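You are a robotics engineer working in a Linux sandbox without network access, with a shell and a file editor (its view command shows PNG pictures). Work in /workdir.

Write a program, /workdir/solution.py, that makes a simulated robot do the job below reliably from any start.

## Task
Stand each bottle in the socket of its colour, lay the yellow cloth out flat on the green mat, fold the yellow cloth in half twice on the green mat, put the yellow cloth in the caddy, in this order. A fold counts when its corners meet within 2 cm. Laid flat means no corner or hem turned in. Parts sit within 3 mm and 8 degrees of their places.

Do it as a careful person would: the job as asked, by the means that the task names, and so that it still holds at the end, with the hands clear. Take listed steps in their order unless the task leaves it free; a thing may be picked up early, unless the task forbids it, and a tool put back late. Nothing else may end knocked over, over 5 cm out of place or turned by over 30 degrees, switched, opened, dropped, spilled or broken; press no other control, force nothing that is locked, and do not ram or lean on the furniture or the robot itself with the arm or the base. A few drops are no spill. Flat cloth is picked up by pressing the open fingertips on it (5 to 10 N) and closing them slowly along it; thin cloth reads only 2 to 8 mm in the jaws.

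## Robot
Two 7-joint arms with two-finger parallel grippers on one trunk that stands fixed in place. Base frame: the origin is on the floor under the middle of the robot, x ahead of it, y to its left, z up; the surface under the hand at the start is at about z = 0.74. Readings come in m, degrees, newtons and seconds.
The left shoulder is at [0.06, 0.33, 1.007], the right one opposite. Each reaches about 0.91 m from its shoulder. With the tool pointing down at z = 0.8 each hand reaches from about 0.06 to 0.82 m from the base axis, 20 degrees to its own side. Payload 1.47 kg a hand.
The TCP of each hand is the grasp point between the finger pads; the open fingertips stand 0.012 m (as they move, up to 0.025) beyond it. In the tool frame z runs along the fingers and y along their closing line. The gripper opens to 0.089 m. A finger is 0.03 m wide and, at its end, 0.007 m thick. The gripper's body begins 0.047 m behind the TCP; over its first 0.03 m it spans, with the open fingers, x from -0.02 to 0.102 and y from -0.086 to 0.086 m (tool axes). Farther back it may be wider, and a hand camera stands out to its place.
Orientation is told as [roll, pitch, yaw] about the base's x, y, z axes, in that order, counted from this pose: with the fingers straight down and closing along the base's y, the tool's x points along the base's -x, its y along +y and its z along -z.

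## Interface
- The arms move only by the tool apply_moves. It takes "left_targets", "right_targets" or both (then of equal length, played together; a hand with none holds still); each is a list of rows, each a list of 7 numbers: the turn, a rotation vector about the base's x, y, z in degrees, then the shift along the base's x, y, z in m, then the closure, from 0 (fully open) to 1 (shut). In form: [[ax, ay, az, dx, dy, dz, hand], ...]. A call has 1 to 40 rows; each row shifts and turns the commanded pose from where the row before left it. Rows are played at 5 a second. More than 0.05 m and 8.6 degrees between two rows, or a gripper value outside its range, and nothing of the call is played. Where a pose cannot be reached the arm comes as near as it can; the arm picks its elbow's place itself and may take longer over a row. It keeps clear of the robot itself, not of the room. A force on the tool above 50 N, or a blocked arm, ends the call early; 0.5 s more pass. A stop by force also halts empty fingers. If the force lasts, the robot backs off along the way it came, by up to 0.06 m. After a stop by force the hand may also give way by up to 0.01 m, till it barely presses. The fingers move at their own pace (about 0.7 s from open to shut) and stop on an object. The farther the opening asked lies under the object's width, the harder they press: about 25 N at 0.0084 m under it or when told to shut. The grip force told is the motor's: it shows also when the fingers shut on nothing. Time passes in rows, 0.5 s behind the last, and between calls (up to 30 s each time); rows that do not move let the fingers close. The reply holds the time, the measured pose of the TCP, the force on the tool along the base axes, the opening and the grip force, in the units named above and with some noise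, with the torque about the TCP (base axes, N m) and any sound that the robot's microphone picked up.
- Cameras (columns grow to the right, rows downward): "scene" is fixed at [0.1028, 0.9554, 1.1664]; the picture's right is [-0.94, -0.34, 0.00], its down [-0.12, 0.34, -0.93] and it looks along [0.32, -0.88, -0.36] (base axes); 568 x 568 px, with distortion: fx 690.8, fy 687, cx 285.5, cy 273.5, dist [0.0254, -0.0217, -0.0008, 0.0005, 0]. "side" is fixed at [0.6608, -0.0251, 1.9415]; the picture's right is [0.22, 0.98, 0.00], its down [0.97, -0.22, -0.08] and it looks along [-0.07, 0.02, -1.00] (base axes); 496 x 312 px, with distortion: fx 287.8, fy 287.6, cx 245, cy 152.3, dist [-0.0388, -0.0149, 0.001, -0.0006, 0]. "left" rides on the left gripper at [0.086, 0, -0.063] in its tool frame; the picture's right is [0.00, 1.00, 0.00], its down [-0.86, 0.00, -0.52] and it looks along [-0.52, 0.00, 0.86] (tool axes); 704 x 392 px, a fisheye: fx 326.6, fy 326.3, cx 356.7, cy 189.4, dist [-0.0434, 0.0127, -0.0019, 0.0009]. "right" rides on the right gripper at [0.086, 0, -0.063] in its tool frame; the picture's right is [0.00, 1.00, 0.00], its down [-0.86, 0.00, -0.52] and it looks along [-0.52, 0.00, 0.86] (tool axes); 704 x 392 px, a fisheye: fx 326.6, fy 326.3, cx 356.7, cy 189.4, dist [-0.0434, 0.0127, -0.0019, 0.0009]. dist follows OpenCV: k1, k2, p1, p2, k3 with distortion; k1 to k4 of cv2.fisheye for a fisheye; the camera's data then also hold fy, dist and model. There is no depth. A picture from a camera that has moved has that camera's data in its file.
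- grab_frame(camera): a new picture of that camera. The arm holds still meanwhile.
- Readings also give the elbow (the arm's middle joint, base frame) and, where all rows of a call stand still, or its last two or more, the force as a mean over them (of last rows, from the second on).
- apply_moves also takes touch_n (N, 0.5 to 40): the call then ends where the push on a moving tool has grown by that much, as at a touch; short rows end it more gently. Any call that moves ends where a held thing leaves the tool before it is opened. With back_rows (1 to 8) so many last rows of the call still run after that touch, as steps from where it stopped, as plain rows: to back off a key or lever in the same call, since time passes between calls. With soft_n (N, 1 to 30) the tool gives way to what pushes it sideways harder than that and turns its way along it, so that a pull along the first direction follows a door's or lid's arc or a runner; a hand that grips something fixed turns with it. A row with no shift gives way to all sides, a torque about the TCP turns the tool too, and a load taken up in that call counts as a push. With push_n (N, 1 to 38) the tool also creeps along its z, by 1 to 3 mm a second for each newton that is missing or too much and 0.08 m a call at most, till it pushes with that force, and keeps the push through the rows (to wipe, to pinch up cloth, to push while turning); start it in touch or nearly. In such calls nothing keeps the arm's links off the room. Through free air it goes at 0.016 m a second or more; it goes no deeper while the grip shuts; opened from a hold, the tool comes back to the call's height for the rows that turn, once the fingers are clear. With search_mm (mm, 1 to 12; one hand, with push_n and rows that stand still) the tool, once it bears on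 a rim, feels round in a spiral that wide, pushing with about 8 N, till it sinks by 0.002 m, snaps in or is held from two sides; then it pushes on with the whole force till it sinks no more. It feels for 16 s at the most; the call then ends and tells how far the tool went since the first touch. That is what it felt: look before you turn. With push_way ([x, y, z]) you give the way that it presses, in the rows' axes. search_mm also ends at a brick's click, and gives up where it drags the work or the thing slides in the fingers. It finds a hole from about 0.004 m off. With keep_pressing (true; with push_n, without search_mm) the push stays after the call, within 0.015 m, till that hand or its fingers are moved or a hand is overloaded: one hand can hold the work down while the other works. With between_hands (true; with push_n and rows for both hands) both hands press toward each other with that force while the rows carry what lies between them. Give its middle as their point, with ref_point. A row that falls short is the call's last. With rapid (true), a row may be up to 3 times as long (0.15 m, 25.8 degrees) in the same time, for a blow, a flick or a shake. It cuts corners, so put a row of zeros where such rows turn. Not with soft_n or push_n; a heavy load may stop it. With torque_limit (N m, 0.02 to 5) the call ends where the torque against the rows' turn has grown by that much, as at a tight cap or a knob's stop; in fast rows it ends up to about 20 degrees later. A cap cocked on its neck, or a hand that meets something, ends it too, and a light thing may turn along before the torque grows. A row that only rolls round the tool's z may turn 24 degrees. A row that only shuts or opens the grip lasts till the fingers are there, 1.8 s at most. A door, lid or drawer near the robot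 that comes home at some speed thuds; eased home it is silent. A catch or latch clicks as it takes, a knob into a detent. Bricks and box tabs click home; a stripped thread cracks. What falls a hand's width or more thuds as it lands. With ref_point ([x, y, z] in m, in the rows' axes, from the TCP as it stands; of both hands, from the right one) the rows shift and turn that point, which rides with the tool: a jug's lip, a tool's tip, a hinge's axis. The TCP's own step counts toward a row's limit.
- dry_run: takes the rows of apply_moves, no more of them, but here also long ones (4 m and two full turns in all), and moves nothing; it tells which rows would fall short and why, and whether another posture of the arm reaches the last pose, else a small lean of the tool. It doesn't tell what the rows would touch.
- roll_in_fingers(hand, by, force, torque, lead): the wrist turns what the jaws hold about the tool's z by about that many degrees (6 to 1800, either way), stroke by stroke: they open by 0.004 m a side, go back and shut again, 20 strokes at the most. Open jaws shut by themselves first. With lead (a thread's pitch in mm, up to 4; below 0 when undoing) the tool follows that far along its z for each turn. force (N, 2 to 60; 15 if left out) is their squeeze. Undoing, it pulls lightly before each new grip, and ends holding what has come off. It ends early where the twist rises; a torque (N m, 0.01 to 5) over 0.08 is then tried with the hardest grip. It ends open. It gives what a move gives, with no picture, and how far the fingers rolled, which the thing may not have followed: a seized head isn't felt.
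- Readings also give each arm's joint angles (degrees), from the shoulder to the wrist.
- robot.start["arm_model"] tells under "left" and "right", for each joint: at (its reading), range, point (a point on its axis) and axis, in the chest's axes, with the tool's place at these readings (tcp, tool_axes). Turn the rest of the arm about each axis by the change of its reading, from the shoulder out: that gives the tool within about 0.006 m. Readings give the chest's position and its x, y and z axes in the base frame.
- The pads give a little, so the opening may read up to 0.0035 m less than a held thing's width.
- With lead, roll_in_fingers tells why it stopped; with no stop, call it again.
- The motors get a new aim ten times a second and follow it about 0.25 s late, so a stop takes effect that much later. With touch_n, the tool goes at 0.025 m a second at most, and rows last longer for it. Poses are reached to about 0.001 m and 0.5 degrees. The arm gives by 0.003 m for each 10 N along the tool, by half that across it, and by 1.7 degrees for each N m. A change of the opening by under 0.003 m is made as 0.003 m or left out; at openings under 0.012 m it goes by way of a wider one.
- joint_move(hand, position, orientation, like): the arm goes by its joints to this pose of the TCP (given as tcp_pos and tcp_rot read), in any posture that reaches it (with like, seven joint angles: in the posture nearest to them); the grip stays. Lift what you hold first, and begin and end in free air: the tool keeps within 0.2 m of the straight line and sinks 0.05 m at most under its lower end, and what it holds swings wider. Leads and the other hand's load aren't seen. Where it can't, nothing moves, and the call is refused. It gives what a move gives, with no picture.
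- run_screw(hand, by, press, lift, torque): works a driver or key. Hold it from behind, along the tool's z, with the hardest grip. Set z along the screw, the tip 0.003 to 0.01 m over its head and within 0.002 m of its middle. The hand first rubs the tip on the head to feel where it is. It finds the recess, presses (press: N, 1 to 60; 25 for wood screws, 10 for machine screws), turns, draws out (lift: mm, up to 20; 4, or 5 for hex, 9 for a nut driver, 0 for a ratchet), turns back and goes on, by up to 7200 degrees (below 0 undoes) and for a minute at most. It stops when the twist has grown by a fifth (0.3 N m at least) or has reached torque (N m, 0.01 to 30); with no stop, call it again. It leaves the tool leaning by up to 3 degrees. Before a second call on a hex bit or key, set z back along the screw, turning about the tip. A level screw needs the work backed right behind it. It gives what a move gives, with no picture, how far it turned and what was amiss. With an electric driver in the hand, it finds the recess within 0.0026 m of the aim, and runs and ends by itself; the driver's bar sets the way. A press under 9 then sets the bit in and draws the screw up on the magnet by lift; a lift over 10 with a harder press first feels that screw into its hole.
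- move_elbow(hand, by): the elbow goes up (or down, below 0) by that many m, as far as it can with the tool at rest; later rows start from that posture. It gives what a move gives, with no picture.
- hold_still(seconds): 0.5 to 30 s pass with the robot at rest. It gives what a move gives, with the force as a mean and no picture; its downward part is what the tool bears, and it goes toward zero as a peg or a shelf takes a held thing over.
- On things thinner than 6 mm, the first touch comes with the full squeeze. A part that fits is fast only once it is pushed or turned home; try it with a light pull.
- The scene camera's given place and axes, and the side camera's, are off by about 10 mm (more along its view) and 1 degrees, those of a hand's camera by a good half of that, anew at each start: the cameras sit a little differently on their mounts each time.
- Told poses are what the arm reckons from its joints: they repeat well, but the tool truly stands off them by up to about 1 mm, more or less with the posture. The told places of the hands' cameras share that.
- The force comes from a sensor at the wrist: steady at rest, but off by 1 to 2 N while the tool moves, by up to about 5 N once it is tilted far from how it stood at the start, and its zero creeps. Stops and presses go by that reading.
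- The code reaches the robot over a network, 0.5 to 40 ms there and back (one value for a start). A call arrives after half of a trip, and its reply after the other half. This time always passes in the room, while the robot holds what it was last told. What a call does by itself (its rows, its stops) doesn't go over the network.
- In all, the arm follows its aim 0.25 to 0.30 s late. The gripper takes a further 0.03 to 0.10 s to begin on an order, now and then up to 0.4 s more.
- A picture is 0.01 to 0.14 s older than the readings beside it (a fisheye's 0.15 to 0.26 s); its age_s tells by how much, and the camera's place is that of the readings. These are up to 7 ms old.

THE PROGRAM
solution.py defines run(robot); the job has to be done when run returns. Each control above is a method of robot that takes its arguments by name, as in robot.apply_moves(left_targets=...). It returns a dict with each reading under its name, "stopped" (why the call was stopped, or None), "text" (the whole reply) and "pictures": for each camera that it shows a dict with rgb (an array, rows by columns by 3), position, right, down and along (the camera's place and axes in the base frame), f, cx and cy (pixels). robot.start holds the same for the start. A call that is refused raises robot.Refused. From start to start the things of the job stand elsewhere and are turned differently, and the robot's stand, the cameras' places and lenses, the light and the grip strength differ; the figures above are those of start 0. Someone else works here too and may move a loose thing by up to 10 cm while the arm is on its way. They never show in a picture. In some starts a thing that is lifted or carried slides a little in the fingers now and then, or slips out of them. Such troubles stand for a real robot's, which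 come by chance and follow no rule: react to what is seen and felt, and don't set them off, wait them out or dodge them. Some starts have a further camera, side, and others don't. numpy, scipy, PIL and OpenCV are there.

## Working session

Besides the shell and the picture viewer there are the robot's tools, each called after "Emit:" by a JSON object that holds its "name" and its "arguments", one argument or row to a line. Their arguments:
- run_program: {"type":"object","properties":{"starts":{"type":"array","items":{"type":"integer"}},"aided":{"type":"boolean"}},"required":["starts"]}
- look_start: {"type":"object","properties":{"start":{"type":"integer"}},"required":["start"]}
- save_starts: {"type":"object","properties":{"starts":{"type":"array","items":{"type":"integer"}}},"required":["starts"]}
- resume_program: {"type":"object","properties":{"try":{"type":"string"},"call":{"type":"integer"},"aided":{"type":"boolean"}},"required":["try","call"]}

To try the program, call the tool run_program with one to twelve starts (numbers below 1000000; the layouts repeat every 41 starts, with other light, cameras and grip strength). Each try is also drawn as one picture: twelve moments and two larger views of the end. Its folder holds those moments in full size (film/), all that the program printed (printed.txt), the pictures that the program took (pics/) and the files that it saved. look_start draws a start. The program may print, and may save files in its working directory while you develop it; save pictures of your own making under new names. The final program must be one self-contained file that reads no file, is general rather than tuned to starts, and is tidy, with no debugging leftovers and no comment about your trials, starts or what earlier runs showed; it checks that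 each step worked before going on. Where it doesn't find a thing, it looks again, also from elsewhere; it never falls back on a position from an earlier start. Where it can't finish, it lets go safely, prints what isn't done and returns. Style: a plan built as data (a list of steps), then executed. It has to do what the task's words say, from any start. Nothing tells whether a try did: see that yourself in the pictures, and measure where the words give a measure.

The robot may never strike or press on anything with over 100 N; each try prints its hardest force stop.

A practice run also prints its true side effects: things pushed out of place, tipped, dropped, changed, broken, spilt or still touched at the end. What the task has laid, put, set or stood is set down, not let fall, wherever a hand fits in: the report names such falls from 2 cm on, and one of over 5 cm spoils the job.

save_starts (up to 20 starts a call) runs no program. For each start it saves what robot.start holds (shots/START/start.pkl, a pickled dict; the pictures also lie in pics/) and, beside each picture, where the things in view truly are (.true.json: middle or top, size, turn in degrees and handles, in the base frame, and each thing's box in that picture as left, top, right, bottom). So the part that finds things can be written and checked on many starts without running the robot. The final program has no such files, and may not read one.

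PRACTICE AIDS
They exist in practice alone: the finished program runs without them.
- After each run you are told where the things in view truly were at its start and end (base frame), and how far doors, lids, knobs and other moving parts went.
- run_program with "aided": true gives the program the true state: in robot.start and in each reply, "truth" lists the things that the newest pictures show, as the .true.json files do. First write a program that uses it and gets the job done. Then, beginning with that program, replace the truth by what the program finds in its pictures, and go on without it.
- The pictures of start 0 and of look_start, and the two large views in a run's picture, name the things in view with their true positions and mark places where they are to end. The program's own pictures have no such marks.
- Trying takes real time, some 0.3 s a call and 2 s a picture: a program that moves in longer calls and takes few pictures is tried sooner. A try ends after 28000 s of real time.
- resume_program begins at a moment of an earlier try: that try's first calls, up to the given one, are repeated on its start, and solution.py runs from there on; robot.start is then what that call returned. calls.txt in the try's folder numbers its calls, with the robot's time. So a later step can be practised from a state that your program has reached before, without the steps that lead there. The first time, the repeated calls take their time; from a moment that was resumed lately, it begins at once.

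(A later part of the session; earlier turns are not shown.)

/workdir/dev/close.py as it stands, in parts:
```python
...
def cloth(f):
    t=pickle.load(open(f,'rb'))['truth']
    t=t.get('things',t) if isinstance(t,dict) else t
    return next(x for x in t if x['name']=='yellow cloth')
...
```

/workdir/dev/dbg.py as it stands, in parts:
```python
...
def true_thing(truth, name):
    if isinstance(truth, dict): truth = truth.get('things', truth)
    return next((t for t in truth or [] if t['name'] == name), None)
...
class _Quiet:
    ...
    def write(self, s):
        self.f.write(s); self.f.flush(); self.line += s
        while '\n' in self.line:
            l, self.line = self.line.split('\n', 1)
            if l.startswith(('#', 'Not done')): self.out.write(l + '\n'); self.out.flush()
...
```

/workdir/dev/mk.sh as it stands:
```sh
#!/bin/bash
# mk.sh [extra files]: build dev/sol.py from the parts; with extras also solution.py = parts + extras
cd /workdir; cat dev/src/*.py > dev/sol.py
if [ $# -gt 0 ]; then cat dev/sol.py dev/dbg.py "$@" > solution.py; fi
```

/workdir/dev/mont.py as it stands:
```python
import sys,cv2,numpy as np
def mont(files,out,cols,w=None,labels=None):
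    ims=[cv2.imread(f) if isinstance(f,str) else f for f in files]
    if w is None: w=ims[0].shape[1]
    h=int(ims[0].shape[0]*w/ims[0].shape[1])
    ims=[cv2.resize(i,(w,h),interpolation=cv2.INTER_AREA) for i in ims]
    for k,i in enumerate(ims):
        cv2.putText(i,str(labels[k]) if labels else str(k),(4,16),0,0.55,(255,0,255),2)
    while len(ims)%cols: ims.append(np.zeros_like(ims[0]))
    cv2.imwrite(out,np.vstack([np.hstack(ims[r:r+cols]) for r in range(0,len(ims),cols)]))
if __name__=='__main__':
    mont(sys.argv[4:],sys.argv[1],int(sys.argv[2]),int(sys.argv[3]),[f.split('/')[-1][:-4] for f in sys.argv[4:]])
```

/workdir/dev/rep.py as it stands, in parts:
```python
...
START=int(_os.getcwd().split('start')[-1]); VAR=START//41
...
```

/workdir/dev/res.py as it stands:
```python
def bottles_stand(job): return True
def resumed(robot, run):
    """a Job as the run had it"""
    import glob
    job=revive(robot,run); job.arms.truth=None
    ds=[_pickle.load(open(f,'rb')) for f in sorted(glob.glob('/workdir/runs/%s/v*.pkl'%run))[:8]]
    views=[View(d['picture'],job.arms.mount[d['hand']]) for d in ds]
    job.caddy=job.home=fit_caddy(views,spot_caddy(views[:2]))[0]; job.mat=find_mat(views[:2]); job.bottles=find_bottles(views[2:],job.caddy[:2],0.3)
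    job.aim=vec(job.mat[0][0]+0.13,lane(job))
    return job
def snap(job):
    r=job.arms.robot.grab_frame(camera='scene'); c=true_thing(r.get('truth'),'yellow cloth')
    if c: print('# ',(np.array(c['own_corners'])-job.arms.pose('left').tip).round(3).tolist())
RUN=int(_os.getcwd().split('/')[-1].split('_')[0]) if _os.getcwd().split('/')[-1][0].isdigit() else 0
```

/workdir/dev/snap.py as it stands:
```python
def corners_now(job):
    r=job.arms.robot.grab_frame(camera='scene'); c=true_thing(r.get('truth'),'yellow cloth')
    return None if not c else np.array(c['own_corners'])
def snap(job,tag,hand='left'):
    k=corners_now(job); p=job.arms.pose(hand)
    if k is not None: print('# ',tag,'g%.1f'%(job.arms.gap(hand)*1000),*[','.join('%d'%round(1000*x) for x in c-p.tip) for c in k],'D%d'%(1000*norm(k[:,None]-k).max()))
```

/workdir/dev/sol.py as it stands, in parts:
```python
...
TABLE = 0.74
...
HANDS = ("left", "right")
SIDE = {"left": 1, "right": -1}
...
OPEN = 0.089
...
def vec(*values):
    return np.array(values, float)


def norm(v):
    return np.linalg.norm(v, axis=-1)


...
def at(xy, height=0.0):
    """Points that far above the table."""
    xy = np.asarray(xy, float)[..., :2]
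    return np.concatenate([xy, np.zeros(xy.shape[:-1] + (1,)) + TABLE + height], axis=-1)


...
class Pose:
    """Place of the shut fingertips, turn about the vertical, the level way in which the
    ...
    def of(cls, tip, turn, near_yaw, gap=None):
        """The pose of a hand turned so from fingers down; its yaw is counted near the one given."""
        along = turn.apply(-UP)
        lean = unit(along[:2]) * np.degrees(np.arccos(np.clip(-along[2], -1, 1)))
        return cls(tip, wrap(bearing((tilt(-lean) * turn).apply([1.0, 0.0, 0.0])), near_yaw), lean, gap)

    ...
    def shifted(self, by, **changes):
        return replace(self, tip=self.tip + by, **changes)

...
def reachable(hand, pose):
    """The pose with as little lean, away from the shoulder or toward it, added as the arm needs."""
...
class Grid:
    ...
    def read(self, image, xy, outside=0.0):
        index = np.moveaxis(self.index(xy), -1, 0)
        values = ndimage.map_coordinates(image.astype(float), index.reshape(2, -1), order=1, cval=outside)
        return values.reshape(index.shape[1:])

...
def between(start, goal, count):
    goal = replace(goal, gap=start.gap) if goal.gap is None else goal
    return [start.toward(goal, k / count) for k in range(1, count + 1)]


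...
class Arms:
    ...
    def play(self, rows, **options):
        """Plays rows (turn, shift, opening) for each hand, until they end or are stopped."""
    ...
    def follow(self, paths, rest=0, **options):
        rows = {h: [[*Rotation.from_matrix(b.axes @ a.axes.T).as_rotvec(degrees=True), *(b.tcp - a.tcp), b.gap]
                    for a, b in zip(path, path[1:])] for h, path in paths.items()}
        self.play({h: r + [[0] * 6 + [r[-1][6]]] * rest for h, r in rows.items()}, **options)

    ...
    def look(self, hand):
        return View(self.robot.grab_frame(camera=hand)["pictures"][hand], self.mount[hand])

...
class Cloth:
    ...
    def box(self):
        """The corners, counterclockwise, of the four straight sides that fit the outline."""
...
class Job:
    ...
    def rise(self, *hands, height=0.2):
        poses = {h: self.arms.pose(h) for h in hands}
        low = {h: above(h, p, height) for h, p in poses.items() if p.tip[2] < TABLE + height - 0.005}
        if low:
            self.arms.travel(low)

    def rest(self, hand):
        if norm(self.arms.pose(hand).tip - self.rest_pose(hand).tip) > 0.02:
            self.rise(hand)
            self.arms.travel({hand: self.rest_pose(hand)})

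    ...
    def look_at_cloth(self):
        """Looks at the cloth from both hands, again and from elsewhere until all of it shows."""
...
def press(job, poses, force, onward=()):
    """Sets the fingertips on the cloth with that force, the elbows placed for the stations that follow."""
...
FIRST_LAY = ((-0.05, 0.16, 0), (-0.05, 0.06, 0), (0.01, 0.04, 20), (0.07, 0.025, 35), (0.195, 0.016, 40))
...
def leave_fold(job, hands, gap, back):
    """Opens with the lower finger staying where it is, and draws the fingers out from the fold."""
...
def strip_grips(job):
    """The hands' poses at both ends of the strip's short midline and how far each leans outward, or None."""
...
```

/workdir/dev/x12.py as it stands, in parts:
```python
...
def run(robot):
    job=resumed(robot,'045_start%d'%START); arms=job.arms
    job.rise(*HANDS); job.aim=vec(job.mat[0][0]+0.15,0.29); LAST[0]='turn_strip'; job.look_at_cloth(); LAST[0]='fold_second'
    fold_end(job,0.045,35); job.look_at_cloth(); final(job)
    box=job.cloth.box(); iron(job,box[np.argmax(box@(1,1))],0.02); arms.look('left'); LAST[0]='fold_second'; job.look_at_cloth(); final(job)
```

```bash
cd /workdir/dev; python3 - <<'E'
s=open('x12.py').read()
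s=s.replace("job.look_at_cloth(); LAST[0]='fold_second'\n","job.look_at_cloth()\n    if job.cloth.box()[:,0].min()<0.315:\n        p=Pose(at(job.cloth.middle),180,gap=OPEN); job.rest('right'); press(job,{'left':p},4); arms.follow({'left':[p,*between(p,p.shifted(vec(0.05,0,0)),9)]},push_n=4,push_way=[0,0,-1]); job.look_at_cloth()\n    LAST[0]='fold_second'\n")
open('x12.py','w').write(s)
E
./mk.sh dev/rep.py dev/res.py dev/snap.py dev/x12.py
```

```text
(no output)
```

Emit:
{"name": "resume_program", "arguments": {
  "try": "090_start44",
  "call": 114,
  "aided": true
}}

```text
start 44: the program crashed; ended at 271 s after 40 calls; force stops 0; side effects: care cloth is still touched; picture: runs/109_start44/film.png
truly, at the start (base frame, m): bike wash bottle middle [0.318, -0.117, 0.803], turned -110.0 degrees; wet lube bottle middle [0.31, -0.039, 0.799], turned -97.0 degrees; chain cleaner bottle middle [0.32, 0.035, 0.798], turned -84.0 degrees; dry lube bottle middle [0.422, 0.037, 0.799], turned -70.0 degrees; frame polish bottle middle [0.415, -0.035, 0.794], turned -70.0 degrees; tyre sealant bottle middle [0.424, -0.115, 0.801], turned -70.0 degrees; yellow cloth middle [0.466, 0.319, 0.761], its own corners [[0.502, 0.196, 0.743], [0.498, 0.315, 0.741], [0.348, 0.428, 0.741], [0.551, 0.316, 0.746]], 30% lying open; green mat top [0.51, 0.125, 0.74], turned -90.0 degrees; caddy top [0.375, -0.041, 0.744], turned -90.0 degrees; folded red jersey middle [0.405, -0.375, 0.771], turned -89.0 degrees; folded red jersey middle [0.415, -0.371, 0.75], turned -91.0 degrees; care caddy middle [0.41, -0.075, 0.755], turned -90.0 degrees
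truly, at the end (base frame, m): bike wash bottle middle [0.318, -0.117, 0.803], turned -110.0 degrees; wet lube bottle middle [0.31, -0.039, 0.799], turned -97.0 degrees; chain cleaner bottle middle [0.32, 0.035, 0.798], turned -84.0 degrees; dry lube bottle middle [0.422, 0.037, 0.799], turned -70.0 degrees; frame polish bottle middle [0.415, -0.035, 0.794], turned -70.0 degrees; tyre sealant bottle middle [0.424, -0.115, 0.801], turned -70.0 degrees; yellow cloth middle [0.475, 0.288, 0.773], its own corners [[0.454, 0.34, 0.889], [0.601, 0.339, 0.75], [0.602, 0.341, 0.749], [0.448, 0.329, 0.867]], 33% lying open; green mat top [0.51, 0.125, 0.74], turned -90.0 degrees; caddy top [0.375, -0.041, 0.744], turned -90.0 degrees; red junior jersey middle [0.723, 0.349, 0.772], its own corners (two of the hem, then the upper outer ends) [[0.644, 0.345, 0.741], [0.716, 0.353, 0.741], [0.772, 0.251, 0.741], [0.668, 0.426, 0.741]], the middle of its top edge [0.807, 0.327, 0.745], 21% lying open; new bearing middle [0.538, 0.613, 0.762], turned -90.0 degrees; scrap tin middle [0.625, 0.575, 0.754], turned -90.0 degrees; care caddy middle [0.41, -0.075, 0.755], turned -90.0 degrees; short black stem middle [0.73, 0.623, 0.778], turned 0.0 degrees
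# look 2 turn_strip A0.52 box 156 157 315 317 f6 s0 |0.51 z 11 10 9 5 d 2 7 xy 2 3 t221
# look 4 turn_strip A0.53 box 156 159 315 318 f7 s1 |0.51 z 11 10 9 5 d 2 7 xy 2 3 t248
#  clear 0.0159720613088052
#  clear [0.02, 0.034, 0.055, 0.054, 0.047, 0.042, 0.043] [[-27.0, -22.0]]
# pinched 3.7 0.0 from 52
#  shut g3.7 -3,4,25 279,-2,9 280,0,8 1,2,0 D283
Traceback (most recent call last):
  File "solution.py", line 1851, in run
    fold_end(job,0.045,35); job.look_at_cloth(); final(job)
    ~~~~~~~~^^^^^^^^^^^^^^
  File "solution.py", line 1843, in fold_end
    carry(job,st[:3],step=0.015); snap(job,'up %.1f'%(1000*arms.gap('right'))); carry(job,st[3:],step=0.015); snap(job,'down'); arms.look('left')
    ~~~~~^^^^^^^^^^^^^^^^^^^^^^^
  File "solution.py", line 1248, in carry
    raise Trouble("the cloth slipped from the fingers")
<run_path>.Trouble: the cloth slipped from the fingers
```

Emit:
{"name": "resume_program", "arguments": {
  "try": "067_start83",
  "call": 90,
  "aided": true
}}

```text
start 83: the program ran to its end; ended at 264 s after 57 calls; force stops 0; side effects: none; picture: runs/110_start83/film.png
truly, at the start (base frame, m): bike wash bottle middle [0.368, -0.117, 0.803], turned -110.0 degrees; wet lube bottle middle [0.36, -0.039, 0.799], turned -97.0 degrees; chain cleaner bottle middle [0.37, 0.035, 0.798], turned -84.0 degrees; dry lube bottle middle [0.472, 0.037, 0.799], turned -70.0 degrees; frame polish bottle middle [0.465, -0.035, 0.794], turned -70.0 degrees; tyre sealant bottle middle [0.474, -0.115, 0.801], turned -70.0 degrees; yellow cloth middle [0.503, 0.299, 0.76], its own corners [[0.525, 0.154, 0.741], [0.514, 0.3, 0.741], [0.388, 0.401, 0.741], [0.598, 0.312, 0.741]], 30% lying open; green mat top [0.56, 0.125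, 0.74], turned -90.0 degrees; caddy top [0.425, -0.041, 0.744], turned -90.0 degrees; folded red jersey middle [0.455, -0.375, 0.771], turned -89.0 degrees; care caddy middle [0.46, -0.075, 0.755], turned -90.0 degrees; folded red jersey middle [0.465, -0.37, 0.75], turned -91.0 degrees
truly, at the end (base frame, m): bike wash bottle middle [0.368, -0.117, 0.803], turned -110.0 degrees; wet lube bottle middle [0.36, -0.039, 0.799], turned -97.0 degrees; chain cleaner bottle middle [0.37, 0.035, 0.798], turned -84.0 degrees; dry lube bottle middle [0.472, 0.037, 0.799], turned -70.0 degrees; frame polish bottle middle [0.465, -0.035, 0.794], turned -70.0 degrees; tyre sealant bottle middle [0.474, -0.115, 0.801], turned -70.0 degrees; yellow cloth middle [0.586, 0.297, 0.745], its own corners [[0.626, 0.401, 0.744], [0.606, 0.415, 0.745], [0.61, 0.418, 0.744], [0.543, 0.217, 0.765]], 28% lying open; green mat top [0.56, 0.125, 0.74], turned -90.0 degrees; caddy top [0.425, -0.041, 0.744], turned -90.0 degrees; new bearing middle [0.588, 0.613, 0.762], turned -90.0 degrees; scrap tin middle [0.675, 0.575, 0.754], turned -90.0 degrees; red junior jersey middle [0.773, 0.35, 0.772], its own corners (two of the hem, then the upper outer ends) [[0.694, 0.345, 0.741], [0.766, 0.354, 0.741], [0.822, 0.251, 0.741], [0.718, 0.426, 0.741]], the middle of its top edge [0.857, 0.327, 0.745], 21% lying open; short black stem middle [0.78, 0.623, 0.778], turned 0.0 degrees; care caddy middle [0.46, -0.075, 0.755], turned -90.0 degrees
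# look 2 turn_strip A0.53 box 157 161 313 321 f8 s8 |0.51 z 8 9 9 1 d 4 8 xy 4 4 t182
# look 4 turn_strip A0.53 box 156 160 316 320 f7 s3 |0.52 z 8 8 9 1 d 4 8 xy 4 4 t203
#  clear 0.013347131635547911
#  clear [0.016, 0.031, 0.051, 0.059, 0.061, 0.066, 0.07] [[-12.0, -33.0]]
# pinched 3.2 4.5 from 52
#  shut g3.2 -1,1,5 236,147,8 239,151,8 0,3,2 D283
#  up 3.5 g2.0 -1,3,4 123,92,-118 127,96,-118 -8,-101,-112 D238
#  down g2.0 0,3,5 5,33,-3 8,36,-3 -30,-148,13 D188
# look 8 fold_second A0.28 box 158 163 164 173 f14 s7 |0.28 z 4 9 9 25 d 208 xy 207 t242
#  [[623.0, 386.0, 4.0], [604.0, 401.0, 9.0], [607.0, 405.0, 9.0], [543.0, 208.0, 25.0]]
# look 11 fold_second A0.28 box 159 164 164 172 f15 s11 |0.28 z 4 5 4 25 d 213 xy 212 t264
#  [[626.0, 401.0, 4.0], [606.0, 415.0, 5.0], [610.0, 418.0, 4.0], [543.0, 217.0, 25.0]]
```

```bash
cd /workdir/dev; cat > x13.py <<'E'
def final(job): print('# ',(1000*(np.array(true_thing(job.arms.truth,'yellow cloth')['own_corners'])-(0,0,.74))).round().tolist())
def m2(job,gap,grip):
    global SECOND_PINCHES
    SECOND_PINCHES=((gap,0.0),); arms=job.arms
    (poses, rolls), near = strip_grips(job), job.mat[0][0]
    (x, y), span = (poses["left"].tip + poses["right"].tip)[:2] / 2, norm((poses["left"].tip - poses["right"].tip)[:2]) - 0.002
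    G={'left':grip,'right':0.0}
    st = [{h: replace(Pose.of(at((near + ahead, y + SIDE[h] * span / 2), height + poses[h].tip[2] - TABLE),
                            Rotation.from_euler("zxy", (270 * SIDE[h], -SIDE[h] * rolls[h], lean), degrees=True), 270 * SIDE[h]),gap=G[h])
                 for h in HANDS} for ahead, height, lean in ((x - near, 0.04, 0),(x - near, 0.17, 0), *FIRST_LAY)]
    push=dict(push_n=7.5, push_way=[0, 0, -1])
    press(job,poses,7.5,st); snap(job,'pressed')
    arms.follow({h:[replace(p,gap=g) for g in np.arange(gap,0.0135,-0.004)] for h,p in poses.items()},**push); snap(job,'14'); arms.look('left')
    arms.play({h:[[0]*6+[G[h]]]*2 for h in HANDS},**push); snap(job,'shut F%.1f'%arms.reply['left_finger_force']); arms.look('left')
    def go(s): arms.go({h:[reachable(h,x[h]) for x in s] for h in HANDS},step=0.02)
    go(st[:1]); snap(job,'up F%.1f'%arms.reply['left_finger_force']); arms.look('left'); go(st[1:2]); snap(job,'hang'); job.aim=vec(near+0.12,y); go(st[2:]); leave_fold(job,HANDS,0.028,0.035)
def run(robot):
    job=resumed(robot,'045_start%d'%START); arms=job.arms
    job.rise(*HANDS); job.aim=vec(job.mat[0][0]+0.15,0.29); LAST[0]='turn_strip'; job.look_at_cloth(); LAST[0]='fold_second'
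    m2(job,*{111:(0.05,0.0065)}.get(RUN,(0.05,0.0065))); job.look_at_cloth(); final(job)
E
./mk.sh dev/rep.py dev/res.py dev/snap.py dev/x13.py
```

```text
(no output)
```

Emit:
{"name": "resume_program", "arguments": {
  "try": "090_start44",
  "call": 114,
  "aided": true
}}

```text
start 44: the program ran to its end; ended at 261 s after 36 calls; force stops 0; side effects: none; picture: runs/111_start44/film.png
truly, at the start (base frame, m): bike wash bottle middle [0.318, -0.117, 0.803], turned -110.0 degrees; wet lube bottle middle [0.31, -0.039, 0.799], turned -97.0 degrees; chain cleaner bottle middle [0.32, 0.035, 0.798], turned -84.0 degrees; dry lube bottle middle [0.422, 0.037, 0.799], turned -70.0 degrees; frame polish bottle middle [0.415, -0.035, 0.794], turned -70.0 degrees; tyre sealant bottle middle [0.424, -0.115, 0.801], turned -70.0 degrees; yellow cloth middle [0.466, 0.319, 0.761], its own corners [[0.502, 0.196, 0.743], [0.498, 0.315, 0.741], [0.348, 0.428, 0.741], [0.551, 0.316, 0.746]], 30% lying open; green mat top [0.51, 0.125, 0.74], turned -90.0 degrees; caddy top [0.375, -0.041, 0.744], turned -90.0 degrees; folded red jersey middle [0.405, -0.375, 0.771], turned -89.0 degrees; folded red jersey middle [0.415, -0.371, 0.75], turned -91.0 degrees; care caddy middle [0.41, -0.075, 0.755], turned -90.0 degrees
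truly, at the end (base frame, m): bike wash bottle middle [0.318, -0.117, 0.803], turned -110.0 degrees; wet lube bottle middle [0.31, -0.039, 0.799], turned -97.0 degrees; chain cleaner bottle middle [0.32, 0.035, 0.798], turned -84.0 degrees; dry lube bottle middle [0.422, 0.037, 0.799], turned -70.0 degrees; frame polish bottle middle [0.415, -0.035, 0.794], turned -70.0 degrees; tyre sealant bottle middle [0.424, -0.115, 0.801], turned -70.0 degrees; yellow cloth middle [0.367, 0.265, 0.748], its own corners [[0.277, 0.309, 0.744], [0.372, 0.269, 0.741], [0.352, 0.258, 0.741], [0.269, 0.304, 0.744]], 25% lying open; green mat top [0.51, 0.125, 0.74], turned -90.0 degrees; caddy top [0.375, -0.041, 0.744], turned -90.0 degrees; care caddy middle [0.41, -0.075, 0.755], turned -90.0 degrees; new bearing middle [0.538, 0.613, 0.762], turned -90.0 degrees
# look 2 turn_strip A0.52 box 156 158 316 317 f5 s2 |0.51 z 11 10 9 5 d 2 7 xy 2 3 t218
#  pressed g50.7 -152,41,9 155,11,9 156,13,8 -149,40,3 D309
#  14 g14.1 -133,40,7 136,15,5 140,15,5 -130,40,1 D274
#  shut F10.8 g5.2 -126,41,6 137,2,5 140,2,5 -126,40,1 D268
#  up F0.0 g6.3 -118,38,-27 133,8,-35 144,1,-29 -118,37,-33 D264
#  hang g6.3 -79,8,-95 95,-6,-103 106,-13,-97 -79,6,-100 D186
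# look 7 fold_second A0.25 box 148 150 158 166 f9 s5 |0.25 z 4 1 1 4 d 109 xy 109 t260
#  [[277.0, 309.0, 4.0], [372.0, 269.0, 1.0], [352.0, 258.0, 1.0], [269.0, 304.0, 4.0]]
```

```bash
cd /workdir/dev; cat > hands3.py <<'E'
import glob,cv2,sys,numpy as np
from mont import mont
ims=[]
for r in sys.argv[1:]:
    fs=[f for f in sorted(glob.glob('/workdir/runs/%s*/pics/*left.png'%r))]
    ims+=[cv2.resize(cv2.imread(f)[190:320,292:422],None,fx=3.5,fy=3.5,interpolation=cv2.INTER_CUBIC) for f in fs[1:4]]
mont([np.uint8(255*(i/255.)**0.6) for i in ims],'m1.png',3)
E
python3 hands3.py 111
```

```text
(no output)
```

View /workdir/dev/m1.png

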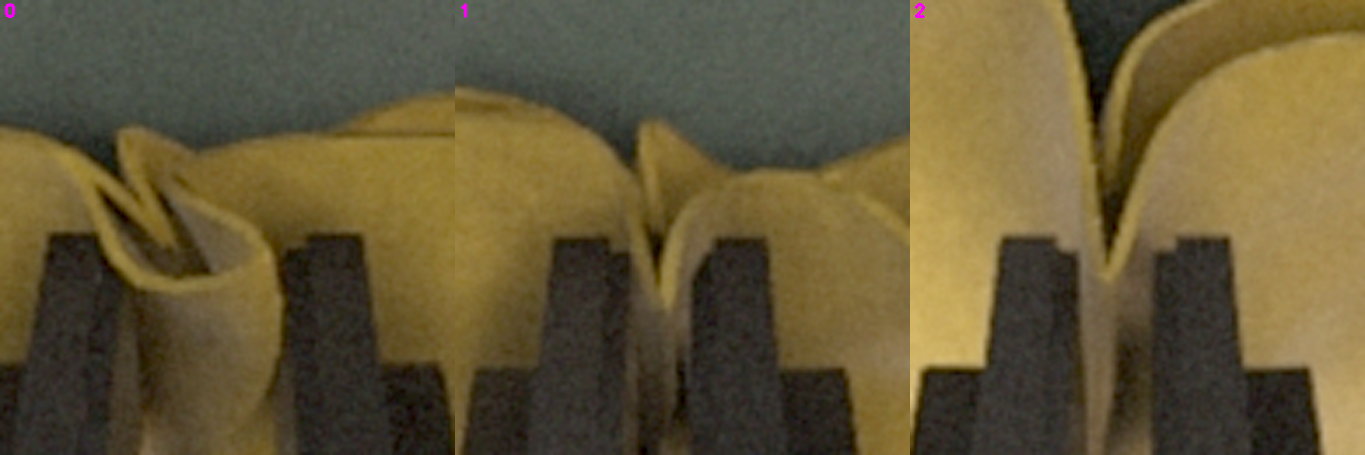

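```bash
cd /workdir/runs; grep -v "caddy\|tuck" 111*/log.txt | tail -18 | cut -c1-210; cd ../dev; cat scn.py
```

```text
   . n3 t233.5 r2 l[0.4254, 0.3312, 0.7443] y266 l[-0.0, -4.0] F[0.1, -0.1, -0.2] g50.3 b[0.54 1.23] p[0.54 1.23] r[0.4181, 0.2243, 0.7462] y-274 l[1.0, 10.0] F[-0.1, -0.1, 0.5] g50.0 b[-0.17  1.19] p[-0.17  1.
   . n3 t235.3 r6 l[0.4268, 0.3313, 0.741] y266 l[0.0, -4.0] F[0.0, 0.7, 8.7] g50.7 b[0.54 1.23] p[0.54 1.23] r[0.4187, 0.2256, 0.7424] y-274 l[1.0, 10.0] F[-1.2, -1.7, 7.3] g50.3 b[-0.17  1.19] p[-0.17  1.19] 
#  pressed g50.7 -152,41,9 155,11,9 156,13,8 -149,40,3 D309
   . n9 t237.9 r13 l[0.4261, 0.3311, 0.7436] y266 l[-0.0, -4.0] F[-0.8, 0.2, 6.9] g14.1 b[0.54 1.23] p[0.54 1.23] r[0.419, 0.2271, 0.7448] y-274 l[1.0, 10.0] F[-0.8, -0.2, 7.5] g14.1 b[-0.17  1.19] p[-0.17  1.1
#  14 g14.1 -133,40,7 136,15,5 140,15,5 -130,40,1 D274
   . n2 t240.3 r13 l[0.4264, 0.331, 0.7438] y266 l[0.0, -4.0] F[-0.4, -1.0, 7.0] g5.2 b[0.54 1.23] p[0.54 1.23] r[0.4191, 0.2272, 0.7445] y-274 l[1.0, 10.0] F[0.0, 0.7, 6.8] g4.1 b[-0.17  1.19] p[-0.17  1.19] 
#  shut F10.8 g5.2 -126,41,6 137,2,5 140,2,5 -126,40,1 D268
   . n2 t242.0 r9 l[0.4207, 0.3316, 0.7779] y270 l[-1.0, -4.0] F[-0.3, -0.1, -0.1] g6.3 b[0.53 1.24] p[0.53 1.24] r[0.4206, 0.2223, 0.7761] y-270 l[-0.0, 10.0] F[0.5, -0.4, 0.0] g4.1 b[-0.18  1.2 ] p[-0.18  1.2
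#  up F0.0 g6.3 -118,38,-27 133,8,-35 144,1,-29 -118,37,-33 D264
   . n7 t243.4 r7 l[0.4212, 0.3308, 0.8456] y270 l[0.0, -4.0] F[0.0, -0.1, -0.6] g6.3 b[0.53 1.25] p[0.52 1.25] r[0.4208, 0.2231, 0.8445] y-270 l[-0.0, 10.0] F[0.0, -0.2, -0.1] g4.1 b[-0.2   1.22] p[-0.21  1.24
#  hang g6.3 -79,8,-95 95,-6,-103 106,-13,-97 -79,6,-100 D186
   . n33 t251.0 r51 l[0.4398, 0.331, 0.7557] y272 l[-40.0, -4.0] F[-0.2, 0.0, -0.4] g6.3 b[0.41 1.22] p[0.47 1.2 ] r[0.4398, 0.2248, 0.7588] y-274 l[-33.0, 20.0] F[0.6, 0.2, 0.1] g4.1 b[-0.21  1.07] p[-0.21  1.
   . n2 t252.0 r4 l[0.4291, 0.331, 0.7659] y272 l[-40.0, -4.0] F[-0.3, -0.1, -0.4] g27.8 b[0.41 1.23] p[0.41 1.23] r[0.4283, 0.2242, 0.7652] y-274 l[-33.0, 20.0] F[0.6, 0.5, -0.3] g28.1 b[-0.21  1.09] p[-0.21  
   . n5 t253.6 r5 l[0.4641, 0.3352, 0.8446] y272 l[-40.0, -4.0] F[-0.5, 0.6, -0.3] g27.8 b[0.39 1.25] p[0.39 1.25] r[0.4584, 0.2054, 0.8461] y-274 l[-33.0, 21.0] F[0.6, 0.1, -0.7] g28.1 b[-0.23  1.11] p[-0.23  
   . n3 t255.1 r1 l[0.4634, 0.3341, 0.94] y272 l[-40.0, -4.0] F[-0.1, 0.1, -0.5] g27.8 b[0.38 1.27] p[0.38 1.27] r[0.4588, 0.2061, 0.9409] y-274 l[-30.0, 24.0] F[0.1, 0.4, -0.5] g28.1 b[-0.24  1.15] p[-0.24  1.
   . n17 t260.8 r4 l[0.3549, 0.4486, 1.0599] y180 l[22.0, 0.0] F[0.2, 0.1, -0.2] g15.5 b[0.16 1.24] p[0.16 1.24] r[0.3549, 0.1075, 1.0604] y-180 l[22.0, -0.0] F[-0.3, -0.6, 0.7] g14.8 b[-0.32  1.3 ] p[-0.32  1.
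# look 7 fold_second A0.25 box 148 150 158 166 f9 s5 |0.25 z 4 1 1 4 d 109 xy 109 t260
#  [[277.0, 309.0, 4.0], [372.0, 269.0, 1.0], [352.0, 258.0, 1.0], [269.0, 304.0, 4.0]]
import glob,cv2,sys,json,numpy as np
from mont import mont
# scn.py cols runs...: the scene pictures, cut round the yellow cloth
ims=[]
for r in sys.argv[2:]:
  for f in sorted(glob.glob('/workdir/runs/%s/pics/*scene.png'%r)):
    if '/000' in f: continue
    im=cv2.imread(f); h=cv2.cvtColor(im,cv2.COLOR_BGR2HSV); m=((abs(h[...,0].astype(int)-23)<5)&(h[...,1]>175)).astype(np.uint8)
    n,l,st,c=cv2.connectedComponentsWithStats(m); c=c[1+np.argmax(st[1:,4])] if n>1 else (284,284)
    x,y=[int(np.clip(v-130,0,im.shape[1-i]-260)) for i,v in enumerate(c)]
    ims.append(cv2.resize(im[y:y+260,x:x+260],None,fx=1.3,fy=1.3,interpolation=cv2.INTER_CUBIC))
mont(ims,'m1.png',int(sys.argv[1]))
```

```bash
cd /workdir/dev; python3 - <<'E'
import glob,cv2,numpy as np
from mont import mont
fs=sorted(glob.glob('/workdir/runs/111*/pics/*scene.png'))[-3:]+sorted(glob.glob('/workdir/runs/111*/film/*'))[-5:]
print(fs)
mont([cv2.resize(cv2.imread(f),(400,400)) for f in fs],'m1.png',4)
E
```

```text
['/workdir/runs/111_start44/pics/167_scene.png', '/workdir/runs/111_start44/pics/170_scene.png', '/workdir/runs/111_start44/pics/173_scene.png', '/workdir/runs/111_start44/film/07_242s.png', '/workdir/runs/111_start44/film/08_243s.png', '/workdir/runs/111_start44/film/09_243s.png', '/workdir/runs/111_start44/film/10_257s.png', '/workdir/runs/111_start44/film/11_261s.png']
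```

View /workdir/dev/m1.png

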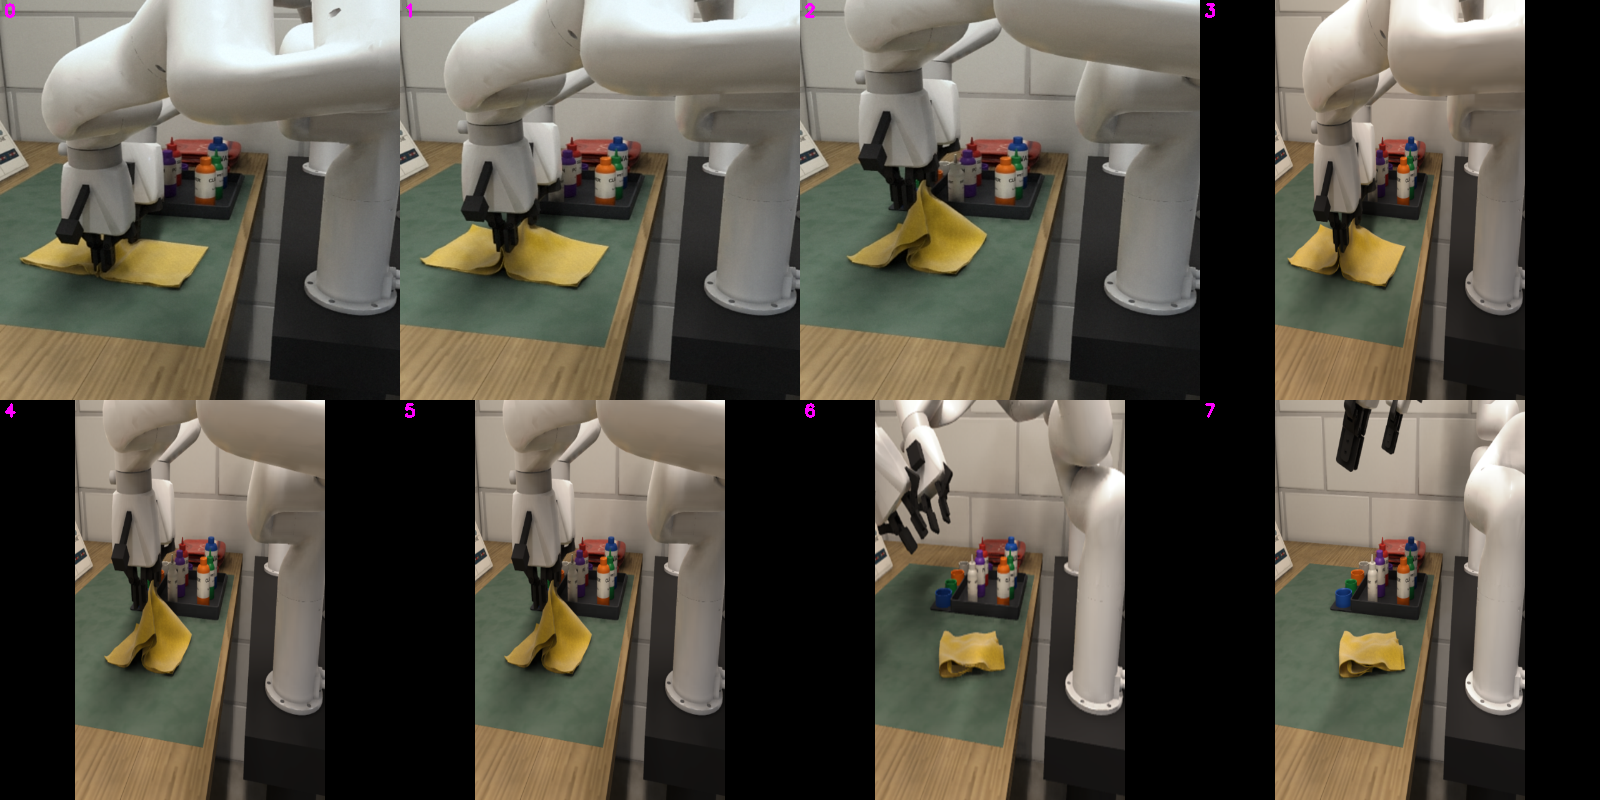

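```bash
cd /workdir/dev; sed -i 's/{111:(0.05,0.0065)}/{112:(0.05,0.0045),113:(0.05,0.0032)}/' x13.py; sed -i "s/snap(job,'pressed')/pass/; s/snap(job,'14'); arms.look('left')/pass/" x13.py; sed -i "s/go(st\[1:2\]); snap(job,'hang')/go(st[1:2]); snap(job,'hang F%.1f'%arms.reply['left_finger_force']); arms.look('left')/" x13.py
./mk.sh dev/rep.py dev/res.py dev/snap.py dev/x13.py
```

```text
(no output)
```

Emit:
{"name": "resume_program", "arguments": {
  "try": "090_start44",
  "call": 114,
  "aided": true
}}

```text
start 44: the program ran to its end; ended at 266 s after 34 calls; force stops 0; side effects: none; picture: runs/112_start44/film.png
truly, at the start (base frame, m): bike wash bottle middle [0.318, -0.117, 0.803], turned -110.0 degrees; wet lube bottle middle [0.31, -0.039, 0.799], turned -97.0 degrees; chain cleaner bottle middle [0.32, 0.035, 0.798], turned -84.0 degrees; dry lube bottle middle [0.422, 0.037, 0.799], turned -70.0 degrees; frame polish bottle middle [0.415, -0.035, 0.794], turned -70.0 degrees; tyre sealant bottle middle [0.424, -0.115, 0.801], turned -70.0 degrees; yellow cloth middle [0.466, 0.319, 0.761], its own corners [[0.502, 0.196, 0.743], [0.498, 0.315, 0.741], [0.348, 0.428, 0.741], [0.551, 0.316, 0.746]], 30% lying open; green mat top [0.51, 0.125, 0.74], turned -90.0 degrees; caddy top [0.375, -0.041, 0.744], turned -90.0 degrees; folded red jersey middle [0.405, -0.375, 0.771], turned -89.0 degrees; folded red jersey middle [0.415, -0.371, 0.75], turned -91.0 degrees; care caddy middle [0.41, -0.075, 0.755], turned -90.0 degrees
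truly, at the end (base frame, m): bike wash bottle middle [0.318, -0.117, 0.803], turned -110.0 degrees; wet lube bottle middle [0.31, -0.039, 0.799], turned -97.0 degrees; chain cleaner bottle middle [0.32, 0.035, 0.798], turned -84.0 degrees; dry lube bottle middle [0.422, 0.037, 0.799], turned -70.0 degrees; frame polish bottle middle [0.415, -0.035, 0.794], turned -70.0 degrees; tyre sealant bottle middle [0.424, -0.115, 0.801], turned -70.0 degrees; yellow cloth middle [0.368, 0.267, 0.745], its own corners [[0.3, 0.355, 0.744], [0.3, 0.348, 0.742], [0.259, 0.282, 0.741], [0.265, 0.28, 0.762]], 30% lying open; green mat top [0.51, 0.125, 0.74], turned -90.0 degrees; caddy top [0.375, -0.041, 0.744], turned -90.0 degrees; care caddy middle [0.41, -0.075, 0.755], turned -90.0 degrees; new bearing middle [0.538, 0.613, 0.762], turned -90.0 degrees
# look 2 turn_strip A0.52 box 156 157 316 317 f6 s1 |0.51 z 11 10 9 5 d 2 7 xy 2 3 t218
#  shut F3.1 g3.7 -137,34,8 140,-2,7 143,-3,6 -136,33,2 D282
#  up F1.5 g3.3 -130,29,-27 134,12,-36 150,-1,-28 -129,28,-32 D281
#  hang F2.5 g3.3 -10,27,-141 8,17,-143 15,-13,-170 -21,-34,-170 D68
# look 7 fold_second A0.30 box 147 165 186 215 f57 s17 |0.30 z 4 2 1 22 d 85 xy 84 t266
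#  [[300.0, 355.0, 4.0], [300.0, 348.0, 2.0], [259.0, 282.0, 1.0], [265.0, 280.0, 22.0]]
```

Emit:
{"name": "resume_program", "arguments": {
  "try": "090_start44",
  "call": 114,
  "aided": true
}}

```text
start 44: the program ran to its end; ended at 266 s after 34 calls; force stops 0; side effects: none; picture: runs/113_start44/film.png
truly, at the start (base frame, m): bike wash bottle middle [0.318, -0.117, 0.803], turned -110.0 degrees; wet lube bottle middle [0.31, -0.039, 0.799], turned -97.0 degrees; chain cleaner bottle middle [0.32, 0.035, 0.798], turned -84.0 degrees; dry lube bottle middle [0.422, 0.037, 0.799], turned -70.0 degrees; frame polish bottle middle [0.415, -0.035, 0.794], turned -70.0 degrees; tyre sealant bottle middle [0.424, -0.115, 0.801], turned -70.0 degrees; yellow cloth middle [0.466, 0.319, 0.761], its own corners [[0.502, 0.196, 0.743], [0.498, 0.315, 0.741], [0.348, 0.428, 0.741], [0.551, 0.316, 0.746]], 30% lying open; green mat top [0.51, 0.125, 0.74], turned -90.0 degrees; caddy top [0.375, -0.041, 0.744], turned -90.0 degrees; folded red jersey middle [0.405, -0.375, 0.771], turned -89.0 degrees; folded red jersey middle [0.415, -0.371, 0.75], turned -91.0 degrees; care caddy middle [0.41, -0.075, 0.755], turned -90.0 degrees
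truly, at the end (base frame, m): bike wash bottle middle [0.318, -0.117, 0.803], turned -110.0 degrees; wet lube bottle middle [0.31, -0.039, 0.799], turned -97.0 degrees; chain cleaner bottle middle [0.32, 0.035, 0.798], turned -84.0 degrees; dry lube bottle middle [0.422, 0.037, 0.799], turned -70.0 degrees; frame polish bottle middle [0.415, -0.035, 0.794], turned -70.0 degrees; tyre sealant bottle middle [0.424, -0.115, 0.801], turned -70.0 degrees; yellow cloth middle [0.36, 0.261, 0.744], its own corners [[0.302, 0.361, 0.744], [0.3, 0.35, 0.743], [0.243, 0.261, 0.741], [0.263, 0.25, 0.766]], 33% lying open; green mat top [0.51, 0.125, 0.74], turned -90.0 degrees; caddy top [0.375, -0.041, 0.744], turned -90.0 degrees; care caddy middle [0.41, -0.075, 0.755], turned -90.0 degrees; new bearing middle [0.538, 0.613, 0.762], turned -90.0 degrees
# look 2 turn_strip A0.52 box 156 158 316 317 f6 s1 |0.51 z 11 10 9 5 d 2 7 xy 2 3 t219
#  shut F1.9 g3.7 -137,35,8 140,7,4 147,3,6 -134,35,2 D285
#  up F0.7 g3.3 -131,28,-26 134,12,-36 152,-2,-28 -129,28,-32 D284
#  hang F0.9 g3.3 -6,29,-141 8,19,-141 31,-31,-167 -31,-44,-170 D82
# look 7 fold_second A0.33 box 152 183 202 232 f73 s4 |0.33 z 4 3 1 26 d 120 xy 118 t265
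#  [[302.0, 361.0, 4.0], [300.0, 350.0, 3.0], [243.0, 261.0, 1.0], [263.0, 250.0, 26.0]]
```

```bash
cd /workdir/dev; python3 hands3.py 112 113
```

```text
(no output)
```

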